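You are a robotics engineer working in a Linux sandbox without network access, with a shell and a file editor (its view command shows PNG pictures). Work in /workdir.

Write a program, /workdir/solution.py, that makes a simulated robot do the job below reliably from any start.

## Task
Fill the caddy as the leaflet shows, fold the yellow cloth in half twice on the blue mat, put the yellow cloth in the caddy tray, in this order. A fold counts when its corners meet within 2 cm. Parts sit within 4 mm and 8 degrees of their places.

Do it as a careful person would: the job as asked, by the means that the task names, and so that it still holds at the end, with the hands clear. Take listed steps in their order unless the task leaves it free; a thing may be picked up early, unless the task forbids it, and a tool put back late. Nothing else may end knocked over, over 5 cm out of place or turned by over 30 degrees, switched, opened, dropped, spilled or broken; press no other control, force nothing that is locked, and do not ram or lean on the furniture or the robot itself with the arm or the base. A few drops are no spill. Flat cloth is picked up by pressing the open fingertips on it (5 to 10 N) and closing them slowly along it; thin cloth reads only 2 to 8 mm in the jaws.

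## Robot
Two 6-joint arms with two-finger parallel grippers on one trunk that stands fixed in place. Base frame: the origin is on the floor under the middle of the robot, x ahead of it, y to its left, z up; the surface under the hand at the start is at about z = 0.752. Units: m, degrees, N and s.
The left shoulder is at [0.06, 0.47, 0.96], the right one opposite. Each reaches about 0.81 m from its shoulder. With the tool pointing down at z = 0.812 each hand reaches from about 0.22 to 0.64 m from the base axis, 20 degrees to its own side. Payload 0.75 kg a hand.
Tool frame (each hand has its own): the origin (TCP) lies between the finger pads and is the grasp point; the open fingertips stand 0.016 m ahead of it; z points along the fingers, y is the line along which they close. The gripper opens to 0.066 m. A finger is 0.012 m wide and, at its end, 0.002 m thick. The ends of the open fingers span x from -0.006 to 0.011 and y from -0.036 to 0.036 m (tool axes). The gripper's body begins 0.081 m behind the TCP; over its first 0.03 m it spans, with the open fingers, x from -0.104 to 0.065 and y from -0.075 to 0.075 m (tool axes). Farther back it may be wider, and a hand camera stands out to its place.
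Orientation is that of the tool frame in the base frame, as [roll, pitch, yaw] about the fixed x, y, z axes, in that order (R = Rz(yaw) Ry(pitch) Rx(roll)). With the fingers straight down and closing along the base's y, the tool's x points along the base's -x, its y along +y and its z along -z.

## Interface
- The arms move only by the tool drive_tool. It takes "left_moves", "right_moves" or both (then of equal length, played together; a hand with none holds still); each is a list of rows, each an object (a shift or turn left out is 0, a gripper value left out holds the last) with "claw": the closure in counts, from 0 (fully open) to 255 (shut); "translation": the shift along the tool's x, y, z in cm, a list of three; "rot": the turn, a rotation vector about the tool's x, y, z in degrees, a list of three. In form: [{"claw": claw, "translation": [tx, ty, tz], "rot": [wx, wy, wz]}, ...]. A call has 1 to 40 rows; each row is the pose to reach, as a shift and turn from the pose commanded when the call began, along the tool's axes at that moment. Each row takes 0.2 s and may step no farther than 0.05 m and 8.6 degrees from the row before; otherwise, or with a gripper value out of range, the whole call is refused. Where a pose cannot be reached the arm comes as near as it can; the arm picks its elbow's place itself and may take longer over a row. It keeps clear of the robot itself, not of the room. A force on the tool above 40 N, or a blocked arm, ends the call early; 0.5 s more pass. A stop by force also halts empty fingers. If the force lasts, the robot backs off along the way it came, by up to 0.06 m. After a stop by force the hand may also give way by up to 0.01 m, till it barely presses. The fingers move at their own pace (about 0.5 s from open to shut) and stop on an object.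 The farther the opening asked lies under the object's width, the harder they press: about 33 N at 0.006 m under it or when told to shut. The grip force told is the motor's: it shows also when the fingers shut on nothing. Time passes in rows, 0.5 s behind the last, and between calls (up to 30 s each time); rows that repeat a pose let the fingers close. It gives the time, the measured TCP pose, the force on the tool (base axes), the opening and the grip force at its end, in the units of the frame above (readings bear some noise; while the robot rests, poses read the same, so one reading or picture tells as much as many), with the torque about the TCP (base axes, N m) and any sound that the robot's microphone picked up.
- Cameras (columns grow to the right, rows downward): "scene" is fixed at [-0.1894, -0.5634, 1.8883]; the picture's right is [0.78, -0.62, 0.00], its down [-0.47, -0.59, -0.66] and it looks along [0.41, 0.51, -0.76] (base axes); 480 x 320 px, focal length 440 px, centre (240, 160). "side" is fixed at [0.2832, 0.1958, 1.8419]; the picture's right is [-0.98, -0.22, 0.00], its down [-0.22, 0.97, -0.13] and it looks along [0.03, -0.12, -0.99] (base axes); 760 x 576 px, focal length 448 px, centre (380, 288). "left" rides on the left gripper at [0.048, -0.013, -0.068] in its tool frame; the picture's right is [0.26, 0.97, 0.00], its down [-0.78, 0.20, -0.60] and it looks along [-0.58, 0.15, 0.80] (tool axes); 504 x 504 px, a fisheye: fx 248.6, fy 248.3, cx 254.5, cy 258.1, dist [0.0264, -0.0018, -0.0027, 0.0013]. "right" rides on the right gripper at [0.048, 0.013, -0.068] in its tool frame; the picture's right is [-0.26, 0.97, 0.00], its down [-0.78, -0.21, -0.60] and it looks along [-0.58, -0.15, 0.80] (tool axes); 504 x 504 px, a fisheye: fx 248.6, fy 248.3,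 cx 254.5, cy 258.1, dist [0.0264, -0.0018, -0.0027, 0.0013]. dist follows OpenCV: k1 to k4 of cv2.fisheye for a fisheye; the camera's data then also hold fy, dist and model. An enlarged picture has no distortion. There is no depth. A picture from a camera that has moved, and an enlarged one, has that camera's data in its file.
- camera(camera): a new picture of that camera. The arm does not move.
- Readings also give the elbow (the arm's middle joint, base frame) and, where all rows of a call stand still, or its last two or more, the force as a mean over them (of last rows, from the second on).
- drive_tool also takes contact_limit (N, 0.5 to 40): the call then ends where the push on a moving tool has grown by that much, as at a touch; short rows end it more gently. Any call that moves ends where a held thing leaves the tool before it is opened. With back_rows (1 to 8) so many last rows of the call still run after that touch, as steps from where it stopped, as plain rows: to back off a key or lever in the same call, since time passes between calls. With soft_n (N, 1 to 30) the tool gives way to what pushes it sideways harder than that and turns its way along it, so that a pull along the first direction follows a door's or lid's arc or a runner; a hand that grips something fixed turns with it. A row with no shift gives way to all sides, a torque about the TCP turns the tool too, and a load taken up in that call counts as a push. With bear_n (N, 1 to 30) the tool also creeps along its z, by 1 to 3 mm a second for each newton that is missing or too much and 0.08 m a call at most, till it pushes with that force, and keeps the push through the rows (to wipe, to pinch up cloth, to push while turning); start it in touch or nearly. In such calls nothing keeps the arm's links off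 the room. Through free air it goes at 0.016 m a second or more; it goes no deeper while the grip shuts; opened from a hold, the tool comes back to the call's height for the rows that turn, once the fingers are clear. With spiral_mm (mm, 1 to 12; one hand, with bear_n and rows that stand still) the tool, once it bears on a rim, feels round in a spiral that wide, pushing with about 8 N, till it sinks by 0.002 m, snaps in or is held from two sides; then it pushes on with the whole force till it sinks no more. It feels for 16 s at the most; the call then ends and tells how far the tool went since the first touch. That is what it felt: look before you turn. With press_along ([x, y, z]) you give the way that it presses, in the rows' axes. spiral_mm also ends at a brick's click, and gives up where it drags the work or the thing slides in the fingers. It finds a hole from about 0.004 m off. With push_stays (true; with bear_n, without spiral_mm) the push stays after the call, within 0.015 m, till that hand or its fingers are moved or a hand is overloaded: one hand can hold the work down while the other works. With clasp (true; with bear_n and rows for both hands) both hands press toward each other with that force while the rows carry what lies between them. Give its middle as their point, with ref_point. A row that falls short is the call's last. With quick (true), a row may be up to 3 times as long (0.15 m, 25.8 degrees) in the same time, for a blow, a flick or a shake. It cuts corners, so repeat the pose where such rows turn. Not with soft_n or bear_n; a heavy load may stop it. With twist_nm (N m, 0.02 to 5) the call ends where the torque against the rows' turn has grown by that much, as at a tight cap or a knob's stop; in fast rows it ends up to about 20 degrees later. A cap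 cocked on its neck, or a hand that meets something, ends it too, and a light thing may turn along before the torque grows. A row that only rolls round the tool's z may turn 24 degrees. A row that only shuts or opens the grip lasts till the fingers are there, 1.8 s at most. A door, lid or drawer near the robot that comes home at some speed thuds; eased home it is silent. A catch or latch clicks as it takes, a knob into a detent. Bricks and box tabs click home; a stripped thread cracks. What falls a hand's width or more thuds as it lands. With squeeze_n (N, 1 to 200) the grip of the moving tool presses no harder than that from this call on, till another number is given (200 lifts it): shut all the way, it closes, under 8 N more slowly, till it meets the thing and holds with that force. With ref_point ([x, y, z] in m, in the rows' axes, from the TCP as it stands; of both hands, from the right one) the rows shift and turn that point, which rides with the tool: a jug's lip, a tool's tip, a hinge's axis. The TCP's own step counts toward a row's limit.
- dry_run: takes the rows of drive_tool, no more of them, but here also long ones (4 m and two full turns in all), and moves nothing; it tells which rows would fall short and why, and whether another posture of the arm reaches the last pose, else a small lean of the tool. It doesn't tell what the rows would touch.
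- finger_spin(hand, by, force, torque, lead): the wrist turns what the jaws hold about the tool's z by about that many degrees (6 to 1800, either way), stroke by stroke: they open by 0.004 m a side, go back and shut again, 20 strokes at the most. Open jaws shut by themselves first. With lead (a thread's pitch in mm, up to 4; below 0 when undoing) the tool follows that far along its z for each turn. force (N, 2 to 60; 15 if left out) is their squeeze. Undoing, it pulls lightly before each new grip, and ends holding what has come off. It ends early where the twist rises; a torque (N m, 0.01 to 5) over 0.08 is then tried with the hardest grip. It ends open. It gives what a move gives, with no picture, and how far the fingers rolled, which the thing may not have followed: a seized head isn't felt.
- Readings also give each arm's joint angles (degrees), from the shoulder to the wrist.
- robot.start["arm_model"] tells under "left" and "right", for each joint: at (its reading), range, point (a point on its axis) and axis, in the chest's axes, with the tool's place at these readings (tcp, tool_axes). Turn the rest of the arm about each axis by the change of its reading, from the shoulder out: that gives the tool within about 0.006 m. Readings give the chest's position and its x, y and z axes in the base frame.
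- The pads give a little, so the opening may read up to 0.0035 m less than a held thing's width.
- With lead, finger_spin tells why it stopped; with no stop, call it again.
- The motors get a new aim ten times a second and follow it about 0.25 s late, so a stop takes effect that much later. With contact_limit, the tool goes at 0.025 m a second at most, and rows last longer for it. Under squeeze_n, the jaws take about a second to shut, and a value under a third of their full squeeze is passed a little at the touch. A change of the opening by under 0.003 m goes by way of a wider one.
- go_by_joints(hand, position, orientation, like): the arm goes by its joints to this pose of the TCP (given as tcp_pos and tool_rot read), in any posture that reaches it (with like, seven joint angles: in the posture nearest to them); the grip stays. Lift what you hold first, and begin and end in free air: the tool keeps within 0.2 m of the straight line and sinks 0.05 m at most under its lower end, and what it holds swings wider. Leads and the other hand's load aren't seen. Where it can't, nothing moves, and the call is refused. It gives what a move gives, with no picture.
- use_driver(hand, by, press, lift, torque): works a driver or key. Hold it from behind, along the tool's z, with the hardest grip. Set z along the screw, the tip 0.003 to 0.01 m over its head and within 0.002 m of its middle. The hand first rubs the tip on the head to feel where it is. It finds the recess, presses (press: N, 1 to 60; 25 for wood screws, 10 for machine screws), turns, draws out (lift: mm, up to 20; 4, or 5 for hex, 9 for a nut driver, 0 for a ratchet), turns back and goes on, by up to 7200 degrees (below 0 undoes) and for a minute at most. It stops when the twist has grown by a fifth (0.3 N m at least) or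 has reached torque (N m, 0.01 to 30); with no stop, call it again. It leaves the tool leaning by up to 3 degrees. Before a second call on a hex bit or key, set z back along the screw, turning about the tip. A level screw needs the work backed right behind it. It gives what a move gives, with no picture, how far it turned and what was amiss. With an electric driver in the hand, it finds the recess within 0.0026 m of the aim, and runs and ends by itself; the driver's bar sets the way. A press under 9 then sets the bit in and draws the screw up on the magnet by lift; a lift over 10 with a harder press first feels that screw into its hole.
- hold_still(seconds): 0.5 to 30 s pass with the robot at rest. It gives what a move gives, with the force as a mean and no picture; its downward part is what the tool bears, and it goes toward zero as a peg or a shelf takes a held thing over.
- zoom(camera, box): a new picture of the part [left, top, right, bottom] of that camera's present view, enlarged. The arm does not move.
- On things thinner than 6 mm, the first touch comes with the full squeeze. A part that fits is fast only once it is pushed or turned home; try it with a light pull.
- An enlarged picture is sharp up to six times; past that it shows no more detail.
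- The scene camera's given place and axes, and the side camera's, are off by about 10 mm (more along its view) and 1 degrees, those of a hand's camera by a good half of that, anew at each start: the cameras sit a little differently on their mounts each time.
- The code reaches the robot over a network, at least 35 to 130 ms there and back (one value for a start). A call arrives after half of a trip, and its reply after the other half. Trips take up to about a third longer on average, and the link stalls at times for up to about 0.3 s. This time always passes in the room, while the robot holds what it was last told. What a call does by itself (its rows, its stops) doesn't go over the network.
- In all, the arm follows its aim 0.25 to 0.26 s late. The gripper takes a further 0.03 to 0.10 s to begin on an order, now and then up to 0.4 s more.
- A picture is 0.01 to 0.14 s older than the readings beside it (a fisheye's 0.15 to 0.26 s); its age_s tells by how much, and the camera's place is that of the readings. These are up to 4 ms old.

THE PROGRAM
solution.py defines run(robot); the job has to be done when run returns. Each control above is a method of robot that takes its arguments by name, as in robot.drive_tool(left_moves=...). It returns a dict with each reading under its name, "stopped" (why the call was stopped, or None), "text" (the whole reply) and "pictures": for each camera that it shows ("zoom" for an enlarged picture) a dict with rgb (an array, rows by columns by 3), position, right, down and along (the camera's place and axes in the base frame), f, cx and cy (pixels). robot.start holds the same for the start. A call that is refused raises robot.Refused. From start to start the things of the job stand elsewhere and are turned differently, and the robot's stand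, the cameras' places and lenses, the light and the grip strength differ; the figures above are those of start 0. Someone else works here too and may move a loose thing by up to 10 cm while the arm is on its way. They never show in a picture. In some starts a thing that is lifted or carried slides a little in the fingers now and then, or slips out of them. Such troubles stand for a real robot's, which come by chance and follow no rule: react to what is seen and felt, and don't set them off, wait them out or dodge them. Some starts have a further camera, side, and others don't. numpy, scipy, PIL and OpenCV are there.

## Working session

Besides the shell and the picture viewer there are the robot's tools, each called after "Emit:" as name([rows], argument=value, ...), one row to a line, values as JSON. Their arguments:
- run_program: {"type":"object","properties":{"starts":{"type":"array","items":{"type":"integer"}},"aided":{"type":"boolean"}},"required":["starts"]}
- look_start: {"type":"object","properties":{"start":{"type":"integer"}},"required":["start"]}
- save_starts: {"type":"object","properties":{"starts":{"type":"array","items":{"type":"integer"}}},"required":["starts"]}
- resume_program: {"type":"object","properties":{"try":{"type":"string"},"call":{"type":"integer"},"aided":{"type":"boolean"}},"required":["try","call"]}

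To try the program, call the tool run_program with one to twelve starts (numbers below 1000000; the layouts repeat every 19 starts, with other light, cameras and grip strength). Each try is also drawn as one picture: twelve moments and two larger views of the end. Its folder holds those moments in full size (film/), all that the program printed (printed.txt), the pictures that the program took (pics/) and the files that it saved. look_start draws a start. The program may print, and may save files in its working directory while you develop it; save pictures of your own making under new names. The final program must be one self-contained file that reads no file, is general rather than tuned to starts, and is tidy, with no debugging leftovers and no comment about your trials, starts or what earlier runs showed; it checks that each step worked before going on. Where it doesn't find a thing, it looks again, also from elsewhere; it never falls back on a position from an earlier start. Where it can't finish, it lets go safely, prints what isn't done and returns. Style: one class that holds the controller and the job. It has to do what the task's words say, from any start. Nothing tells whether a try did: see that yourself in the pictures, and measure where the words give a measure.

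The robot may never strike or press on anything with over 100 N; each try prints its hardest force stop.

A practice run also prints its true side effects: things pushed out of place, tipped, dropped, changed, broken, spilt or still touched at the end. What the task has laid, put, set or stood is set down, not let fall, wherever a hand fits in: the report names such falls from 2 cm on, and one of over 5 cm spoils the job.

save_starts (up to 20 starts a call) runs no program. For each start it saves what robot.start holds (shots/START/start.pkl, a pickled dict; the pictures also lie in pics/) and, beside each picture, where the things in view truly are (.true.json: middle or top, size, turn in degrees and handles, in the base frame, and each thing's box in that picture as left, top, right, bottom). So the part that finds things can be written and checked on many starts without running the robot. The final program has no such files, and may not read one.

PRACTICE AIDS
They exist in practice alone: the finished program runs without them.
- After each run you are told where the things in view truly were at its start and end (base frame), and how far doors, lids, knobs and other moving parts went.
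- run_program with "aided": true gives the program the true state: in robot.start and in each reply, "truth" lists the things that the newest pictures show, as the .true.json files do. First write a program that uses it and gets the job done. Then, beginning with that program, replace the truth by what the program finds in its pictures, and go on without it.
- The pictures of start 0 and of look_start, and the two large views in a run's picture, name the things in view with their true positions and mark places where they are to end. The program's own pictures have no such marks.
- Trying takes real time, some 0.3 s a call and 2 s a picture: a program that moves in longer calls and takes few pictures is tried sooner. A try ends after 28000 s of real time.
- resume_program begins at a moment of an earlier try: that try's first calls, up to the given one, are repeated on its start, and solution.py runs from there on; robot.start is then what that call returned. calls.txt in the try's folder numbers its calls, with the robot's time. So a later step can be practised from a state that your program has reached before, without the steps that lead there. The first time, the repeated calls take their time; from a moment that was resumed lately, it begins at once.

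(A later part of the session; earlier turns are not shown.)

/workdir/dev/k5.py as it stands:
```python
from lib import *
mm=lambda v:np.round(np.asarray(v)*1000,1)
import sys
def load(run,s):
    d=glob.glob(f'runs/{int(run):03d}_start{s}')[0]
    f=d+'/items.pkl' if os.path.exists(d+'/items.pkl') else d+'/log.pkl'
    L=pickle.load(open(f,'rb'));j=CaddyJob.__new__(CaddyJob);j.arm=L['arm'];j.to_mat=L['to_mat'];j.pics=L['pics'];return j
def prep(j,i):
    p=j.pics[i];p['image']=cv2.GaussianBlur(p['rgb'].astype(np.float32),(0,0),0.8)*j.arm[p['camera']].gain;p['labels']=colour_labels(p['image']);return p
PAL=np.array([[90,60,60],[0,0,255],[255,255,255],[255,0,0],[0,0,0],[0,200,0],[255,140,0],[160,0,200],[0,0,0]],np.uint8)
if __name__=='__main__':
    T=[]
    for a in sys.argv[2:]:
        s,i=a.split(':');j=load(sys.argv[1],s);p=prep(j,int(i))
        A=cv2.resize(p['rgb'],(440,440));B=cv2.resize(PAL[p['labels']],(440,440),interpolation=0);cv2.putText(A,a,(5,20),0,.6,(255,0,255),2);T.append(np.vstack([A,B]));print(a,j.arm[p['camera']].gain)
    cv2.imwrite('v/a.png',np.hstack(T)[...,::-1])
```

```bash
cd /workdir && sed -n 140,315p src/d_arm.py; cat dev/cl4.py; cat dev/dbg.py
```

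```text
        marks = np.interp(np.cumsum(weights) / weights.sum() * costs.sum(), np.r_[0, np.cumsum(costs)],
                          np.arange(len(costs) + 1))
        result = {hand: [] for hand in paths}
        for hand, path in points.items():
            for mark in marks:
                k = min(int(mark), len(costs) - 1)
                (a, first), (b, second), share = path[k], path[k + 1], mark - k
                result[hand].append((a + share * (b - a), rot(share * turn_of(second @ first.T)) @ first))
        return result

    def drive(self, paths, gaps=None, pushes=None, **options):
        """One call through rows of joint angles, openings and downward pushes; tells if it ran to its end."""
        plans, moves = {}, {}
        for hand, path in paths.items():
            arm = self.arm[hand]
            origin, axes = self.aim(hand, arm.q, arm.slack)
            slack, rows = np.clip(arm.slack, -FRICTION, FRICTION), []
            for k, (before, q) in enumerate(zip([arm.q] + path, path)):
                slack = np.clip(slack + 8 * (q - before), -FRICTION, FRICTION)
                push = 0 if pushes is None else pushes[k]
                load = (push if np.ndim(push) else -push * UP) @ self.forward(hand, q)[2][:3] / STIFFNESS
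                position, turned = self.aim(hand, q, slack + load)
                rows.append({"translation": (100 * axes.T @ (position - origin)).tolist(),
                             "rot": np.degrees(turn_of(axes.T @ turned)).tolist()})
                if gaps is not None:
                    rows[-1]["claw"] = claw(gaps[k])
            plans[hand], moves[hand + "_moves"] = (arm.q, path[-1], slack + load), rows
        self.take(self.robot.drive_tool(**moves, **options))
        short = self.now["stopped"] or any(np.linalg.norm(self.true_pose(hand, path[-1])[0] - self.pose(hand)[0]) > 0.03
                                           for hand, path in paths.items())
        for hand, (before, goal, slack) in plans.items():
            arm = self.arm[hand]
            sliding = np.abs(arm.q - before) > np.radians(0.15)
            if short:
                arm.slack = np.clip(slack, -FRICTION, FRICTION)
            elif pushes is not None:
                arm.slack = goal + slack - arm.q
            else:
                arm.slack = np.where(sliding, slack, np.clip(goal + slack - arm.q, -FRICTION, FRICTION))
        return not short

    def play(self, paths, rest=0, gap=None, **options):
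        """Drive through joint paths of any length, then rest for some rows."""
        paths = {hand: path + path[-1:] * rest for hand, path in paths.items()}
        return all(self.drive({hand: path[first:first + 40] for hand, path in paths.items()},
                              None if gap is None else [gap] * 40, **options)
                   for first in range(0, len(next(iter(paths.values()))), 40))

    def follow(self, paths, pace=0.035, **options):
        """Move one or both hands straight through way points; pace is the length of a row."""
        return self.play({hand: self.joint_path(hand, poses) for hand, poses in self.spaced(paths, pace).items()},
                         **options)

    def posture(self, hand, position, axes):
        """Joint angles for a pose with the forearm unrolled, the wrist bent up or down as needed."""
        wrist = position - WRIST_BEHIND * axes[:, 2] - self.shoulder(hand)
        span = min(np.linalg.norm(wrist), 0.6)
        rise, bend = np.arcsin(wrist[2] / np.linalg.norm(wrist)), np.arccos(span / ARM_LENGTH)
        pitch = np.arctan2(axes[2, 2], axes[:2, 2] @ unit(wrist[:2]))
        guess = np.array([np.radians(heading(wrist)) * self.arm[hand].axes[0, 2],
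                          np.pi / 2 - ELBOW_OFFSET - rise - bend, 2 * bend + ELBOW_OFFSET, 0, rise - bend - pitch, 0])
        return self.joint_path(hand, [(position, axes)], guess)[0]

    def move(self, hand, position, axes=None, **options):
        return self.follow({hand: [(position, self.pose(hand)[1] if axes is None else axes)]}, **options)

    def settle(self, goals, within=0.001, tries=3):
        """Correct what friction has left between the hands and their goals."""
        for _ in range(tries):
            off = {hand: [goal] for hand, goal in goals.items()
                   if np.linalg.norm(self.pose(hand)[0] - goal[0]) > within
                   or np.linalg.norm(turn_of(self.pose(hand)[1] @ goal[1].T)) > 10 * within}
            if not off:
                return
            self.follow(off, pace=0.01, rest=1)

    def jaws(self, hands, gap, rows=1, **options):
        """Take the fingers to an opening over so many rows, with the arms still."""
        moves = {hand + "_moves": [{"claw": claw(g)} for g in np.linspace(self.gap(hand), gap, rows + 1)[1:]]
                 for hand in hands}
        self.take(self.robot.drive_tool(**moves, **options))

    # Seeing

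    def snap(self, camera, box=None):
        if box is None:
            picture = dict(self.robot.camera(camera=camera)["pictures"][camera])
        else:
            picture = dict(self.robot.zoom(camera=camera, box=[int(round(b)) for b in box])["pictures"]["zoom"])
        picture.update(image=cv2.GaussianBlur(picture["rgb"].astype(np.float32), (0, 0), 0.8), camera=camera,
                       eye=np.array(picture["position"]), axes=self.camera_axes(picture))
        if camera in HANDS:
            arm = self.arm[camera]
            axes = picture["axes"] @ arm.eye_axes.T
            self.note(camera, picture["eye"] - axes @ arm.eye_read, axes, arm.q)
            picture["image"] *= arm.gain
            picture.update(gap=self.gap(camera), labels=colour_labels(picture["image"]))
            self.place_eye(picture, *self.pose(camera))
        return picture

    def place_eye(self, picture, position, axes):
        arm = self.arm[picture["camera"]]
        picture.update(eye=position + axes @ arm.eye, axes=axes @ arm.eye_axes, tool=(position, axes))

    def look(self, hand, box=None):
        """A picture from a hand whose pose has been corrected by the mat's edges in it."""
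        picture = self.snap(hand, box)
        self.learn_pose(picture)
        return picture

    def learn_pose(self, picture):
        """Kalman update of an arm's pose error from the mat's edges."""
        hand, edge = picture["camera"], mat_edge(picture["image"])
        arm = self.arm[hand]
        picture["edge_fit"] = 0.0
        if len(edge) < 60:
            return
        edge = edge[::len(edge) // 250 + 1]
        position, axes, _, terms = self.expected(hand, arm.q)
        prior = terms @ arm.error
        spread = terms @ arm.doubt @ terms.T + np.diag([3e-4] * 3 + [1e-3] * 3) ** 2
        root = np.linalg.cholesky(spread)
        seen = rays(picture, edge) @ picture["axes"]

        def misfit(x):
            twist = prior + root @ x
            self.place_eye(picture, position + twist[:3], rot(twist[3:]) @ axes)
            way = seen @ picture["axes"].T
            steep = np.maximum(-way[:, 2], 0.05)
            reach = (picture["eye"][2] - MAT_TOP) / steep
            off = box_distance(picture["eye"][:2] + way[:, :2] * reach[:, None], MAT_HALF, MAT_ROUND)
            return off / reach * np.sqrt(steep) * 250

        x, weight = np.zeros(6), np.sqrt(12 / len(edge)) / 0.15
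        for scale in (30, 8, 2, 0.6):
            def residuals(y):
                off = misfit(y)
                return np.r_[weight * np.sign(off) * scale * np.sqrt(np.log1p((off / scale) ** 2)), y]
            fit = least_squares(residuals, x, method="lm", max_nfev=120)
            x = fit.x
        picture["edge_fit"] = np.mean(np.abs(misfit(x)) < 0.8)
        picture["surprise"] = np.linalg.norm(x)
        if picture["edge_fit"] < 0.6 or picture["surprise"] > 9:
            picture["edge_fit"] = 0.0
            misfit(np.zeros(6))
            return
        gain = arm.doubt @ terms.T @ np.linalg.inv(spread)
        left_over = root @ np.linalg.inv(fit.jac.T @ fit.jac) @ root.T
        arm.error = arm.error + gain @ root @ x
        arm.doubt = arm.doubt - gain @ (spread - left_over) @ gain.T

    def learn_eye(self, hand):
        """Find the hand camera's true place from the two fingertips as seen against the mat."""
        arm = self.arm[hand]
        picture = self.snap(hand, [105, 100, 405, 400])
        image = picture["image"]
        red, _, blue = np.moveaxis(image * MAT_COLOUR / np.median(image[mat_mask(image)], 0), -1, 0)
        dark = opened((blue < 69) & (blue - red < 22) & (red - blue < 8))
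        rows, columns = np.nonzero(sum(blobs(dark, 4000), np.zeros(dark.shape)))
        way = rays(picture, np.c_[columns, rows]) @ picture["tool"][1]
        slope = way[:, :2] / way[:, 2:]
        ahead = np.array([TIP_CORNER, 0, TIP_AHEAD]) - arm.eye_read
        across = slope[:, 1] - ahead[1] / ahead[2]
        tips = []
        for side in (-1, 1):
            near = slope[(side * across > 0) & (slope[:, 0] < -0.15)]
            if not len(near):
                return False
            tips.append(near[np.argmax(near[:, 0] - side * near[:, 1])])
        depth = (self.gap(hand) + 0.0002) / (tips[1][1] - tips[0][1])
        eye = np.array([TIP_CORNER, 0, TIP_AHEAD]) - depth * np.r_[np.mean(tips, 0), 1]
        if np.linalg.norm(eye - arm.eye_read) > 0.035 or abs(tips[1][0] - tips[0][0]) > 0.04:
            return False
        arm.eye = eye
        return True

def cl(j,c=(0.0,0.06),half=0.28,tag='',keep=False):
    j.top(c,half)
    if not keep: j.pics.pop()
    if not j.truth: return
    c=j.truth['yellow cloth'];C=np.array(c['own_corners'])-j.origin();D=np.linalg.norm(C[:,None]-C,axis=-1)
    say('  cloth',tag,mm(C).round().astype(int).tolist(),'d',mm(D[np.triu_indices(4,1)]).round().astype(int).tolist(),c['lies_open'],c['top_z']);return C


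import pickle, os, time, traceback
np.set_printoptions(precision=4, suppress=True, linewidth=200)
OUT = open('out.txt', 'w')
def say(*a): OUT.write(' '.join(map(str, a)) + '\n'); OUT.flush()
def mm(v): return np.round(np.asarray(v) * 1000, 1)
class Dbg(CaddyJob):
    n = 0; pics = []; truth = None
    def snap(self, camera, box=None):
        p = super().snap(camera, box)
        p['q'] = self.arm[camera].q.copy() if camera in HANDS else None
        p['n'] = len(self.pics); p['t'] = self.now['time_s']; self.pics.append(p)
        if len(self.pics) > 4: self.pics[-5] = {k: v for k, v in self.pics[-5].items() if k not in ('image', 'labels', 'known')}
        return p
    def take(self, reply):
        super().take(reply)
        if reply.get('truth'): self.truth = {**(self.truth or {}), **{t['name']: t for t in reply['truth']}}
        if reply.get('stopped'): say('   stopped', reply['time_s'], reply['stopped'][:90])
    def drive(self, paths, *a, **o):
        ok = super().drive(paths, *a, **o)
        for h, P in paths.items():
            miss = np.linalg.norm(self.true_pose(h, P[-1])[0] - self.pose(h)[0])
            if ok and miss > 0.03: say('   MISS', h, mm(miss), self.now['text'][:160].replace('\n', ' '))
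        return ok
    def learn_pose(self, p):
        a = self.pose(p['camera']); super().learn_pose(p); b = self.pose(p['camera'])
        if p['edge_fit'] < 0.8 or np.linalg.norm(b[0] - a[0]) > 0.003: say('   look', p['n'], p['camera'], 'fit %.2f sur %.1f' % (p['edge_fit'], p.get('surprise', 0)), 'd', mm(b[0] - a[0]), np.degrees(turn_of(b[1] @ a[1].T)).round(2))
    def origin(self): return at(self.truth['blue mat']['top'], 0)
    def show(self, h, tag=''):
        r = self.now; say(tag, 't', r['time_s'], h, mm(self.pose(h)[0]), 'F', r[h + '_force'], 'gap', r[h + '_finger_gap'], r[h + '_gripper_force'])
    def top(self, c=(0, 0), half=0.27, cam='side', z=0.76):
        cam = cam if cam in self.fixed else 'scene'; p = self.fixed[cam]; P = at(c, z); P = self.to_mat[0].T @ (P - self.to_mat[1])
        d = P - p['position']; z = d @ p['along']; u = p['f'] * (d @ p['right']) / z + p['cx']; v = p['f'] * (d @ p['down']) / z + p['cy']; k = p['f'] * half / z
        H, W = p['rgb'].shape[:2]
        return self.snap(cam, [max(0, u - k), max(0, v - k), min(W, u + k), min(H, v + k)])
    def checkpoint(self, name):
        self.take(self.robot.hold_still(seconds=0.5))
        d = {k: v for k, v in self.__dict__.items() if k not in ('robot', 'now')}
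        d.pop('last_fit', 0); pickle.dump(d, open(f'ck_{name}.pkl', 'wb')); say('CHECKPOINT', name, self.now['time_s'])
    @classmethod
    def begin(cls, robot, ck=None):
        if robot.start['time_s'] > 0:
            import glob
            for f in sorted(glob.glob('/workdir/runs/*/out.txt')):
                for l in open(f):
                    w = l.split()
                    if w[:1] == ['CHECKPOINT'] and abs(float(w[2]) - robot.start['time_s']) < 0.051:
                        g = os.path.dirname(f) + f'/ck_{w[1]}.pkl'; d = pickle.load(open(g, 'rb')); k = cls.__new__(cls); k.__dict__.update(d)
                        if all(np.abs(d['arm'][h].q - np.radians(robot.start[h + '_joint angles'])[JOINTS]).max() < 0.01 for h in HANDS): ck = g
            say('FROM', ck)
        if ck is None:
            j = cls(robot); j.fixed = {k: v for k, v in robot.start['pictures'].items() if k not in HANDS}; return j
        j = cls.__new__(cls); j.__dict__.update(pickle.load(open(ck, 'rb'))); j.robot = robot; j.take(robot.start)
        j.placed = [i for i in ITEMS if i.name in [o.name for o in j.placed]]
        for h in HANDS:
            if not hasattr(j.arm[h], 'view'): j.arm[h].view = dict(rgb=np.zeros((504, 504, 3), np.uint8), f=248.6, fy=248.3, cx=254.5, cy=258.1, dist=[0.0264, -0.0018, -0.0027, 0.0013], model='fisheye')
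        return j
    def dump(self):
        pickle.dump(dict(pics=[{k: v for k, v in p.items() if k not in ('image', 'labels', 'known')} for p in self.pics], arm=self.arm, to_mat=self.to_mat, truth=self.truth), open('log.pkl', 'wb'))
def run(robot):
    j = None
    try: j = Dbg.begin(robot, globals().get('CK')); experiment(j)
    except Exception: say(traceback.format_exc()[-1800:])
    try: j.dump()
    except Exception: say(traceback.format_exc()[-600:])
NAMES=dict(zip([i.name for i in ITEMS],['screen mist bottle','dusting brush','swab box','lens pen','dropper bottle']))
def traced(name,fmt=None):
    base=getattr(CaddyJob,name)
    def f(self,*a,**k):
        r=base(self,*a,**k);say('%6.1f'%self.now['time_s'],name,*[getattr(x,'name',x) for x in a if isinstance(x,(str,SimpleNamespace))],'->',fmt(self,r,*a) if fmt else r,'p%d'%(len(self.pics)-1));return r
    setattr(Dbg,name,f)
def true_of(j,item):
    t=(j.truth or {}).get(NAMES[item.name]);return None if t is None else np.array(t['centre'])-j.origin()
def f_grasp(j,r,h,item):
    if r is None: return 'LOST gap %.4f'%j.gap(h)
    p=r;pose=p['known'][0][1];sc=j.last_fit[1][0] if j.last_fit[0] is p else -1;p['fit']=(item.name,pose);t=true_of(j,item)
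    return 'sc %.2f gap %.1f foot %s tilt %s'%(sc,j.gap(h)*1000,mm(j.grasp[0]),np.degrees(j.grasp[1][:2,2]).round(1))+('' if t is None else ' err %s T%s'%(mm(pose[0]+pose[1][:,2]*item.height/2-t),j.truth[NAMES[item.name]]['tilt']))
Dbg.last_fit=(None,)
traced('in_socket');traced('next_step',lambda j,r,it:(r[0],r[1] and mm(r[1][0]).round().tolist(),'from',mm(j.seen[it.name][0]).round().tolist(),'up' if is_upright(j.seen[it.name]) else 'LYING'))
traced('enter_socket',lambda j,r,it:(r,mm(getattr(j,'seat_miss',0)).tolist()))
traced('check_grasp',f_grasp)
traced('pick',lambda j,r,h,it,g:(r,mm(j.pose(h)[0]).round().tolist(),round(heading(j.pose(h)[1][:,1])-90),mm(j.grasp[0]).tolist() if r else None,j.gap(h)))
for n in('survey',): traced(n)
traced('insert',lambda j,r,it:(r,round(float(getattr(j,'caddy_score',0)),2),mm(j.socket(it)[0]).tolist()))
traced('locate_caddy',lambda j,r:(mm(j.caddy[0]).tolist(),round(heading(j.caddy[1][:,0]),2)))
traced('let_go',lambda j,r,h,it:mm(compose(j.at_release,j.had)[0]).tolist() if j.had else None);traced('items_in_place',lambda j,r:len(r));traced('give_up_item')
_lg=Dbg.let_go
def lg(j,h,*a): j.at_release=j.pose(h);j.had=j.grasp;return _lg(j,h,*a)
Dbg.let_go=lg
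```

```bash
cd /workdir && grep -v "look " runs/046_start254/out.txt | sed -n '/ 868.1 stroke/,$p' | cut -c1-200 | head -14; python3 dev/k5.py 46 254:42 254:46 254:48 254:50 >/dev/null; sed -n 185,202p src/b_geo.py; python3 dev/r3.py 46 | cut -c1-260 | grep -i "fold_once\|start\|lay" | head -50
```

```text
 868.1 stroke right -> [-21, 3] p46
REL one L (-3,-17,-4) R (-49,13,3)
 873.3 shots one -> 0 p48
SEEN r [0, 0] 3
 885.8 stroke right -> [20, -4] p48
REL one L (-3,-17,-4) R (-46,-10,-15)
 891.1 shots one -> 0 p50
SEEN r [0, 0] 6
 891.1 even_corner right -> 8 p50
 891.1 folded -> (True, [292.0, 148.0, 306.0, 131.0], 11.3) p50
 909.1 scoop right -> (True, [-143.0, -106.0], 85, 'tilt', 4, 0.0022, 33.3, 'slip', [-4, -4, -2, 1, 1, 0], (0.027, 2)) p51
 909.1 peek grip2 -> 0 p52
REL _grip L (-3,-17,-5) R (-49,-8,-8)
 926.4 peek trial -> 0 p54 TRIAL 25 20 [  57. -174. -983.]
def misshape(rim, corners):
    """How far an outline strays from the straight sides between its corners."""
    return np.percentile([abs(cv2.pointPolygonTest(corners.astype(np.float32), (float(x), float(y)), True))
                          for x, y in rim[::3]], 97)


def layer_edges(picture, corner, out, back, z):
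    """Along one side of the folded cloth: distances from a corner, and how far out the outline and the top layer's edge lie there."""
    way, across = np.arange(-0.01, 0.07, 0.0005), np.arange(-0.045, 0.025, 0.0004)
    xy = corner + way[:, None, None] * back + across[:, None] * out
    image = sample(picture["image"], project(picture, np.dstack([xy, np.full(xy.shape[:2], z)])))
    cloth, light = cloth_mask(image), ndimage.gaussian_filter(np.log(image[..., :2].sum(2) + 5), (2.5, 0.5))
    fall = np.roll(light, 2, 1) - np.roll(light, -2, 1)
    shadow = (fall > 0.11) & (fall >= np.roll(fall, -1, 1)) & np.roll(cloth, 7, 1) & np.roll(cloth, 1, 1) & (across > across[8])
    rim = np.where(cloth.any(1), len(across) - 1 - np.argmax(cloth[:, ::-1], 1), 0)
    return way, across[[rim, np.minimum(np.where(shadow.any(1), np.argmax(shadow, 1), rim), rim)]]

Traceback (most recent call last):
  File "/workdir/dev/k5.py", line 14, in <module>
    s,i=a.split(':');j=load(sys.argv[1],s);p=prep(j,int(i))
                                             ~~~~^^^^^^^^^^
  File "/workdir/dev/k5.py", line 9, in prep
    p=j.pics[i];p['image']=cv2.GaussianBlur(p['rgb'].astype(np.float32),(0,0),0.8)*j.arm[p['camera']].gain;p['labels']=colour_labels(p['image']);return p
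      ~~~~~~^^^
IndexError: list index out of range
```

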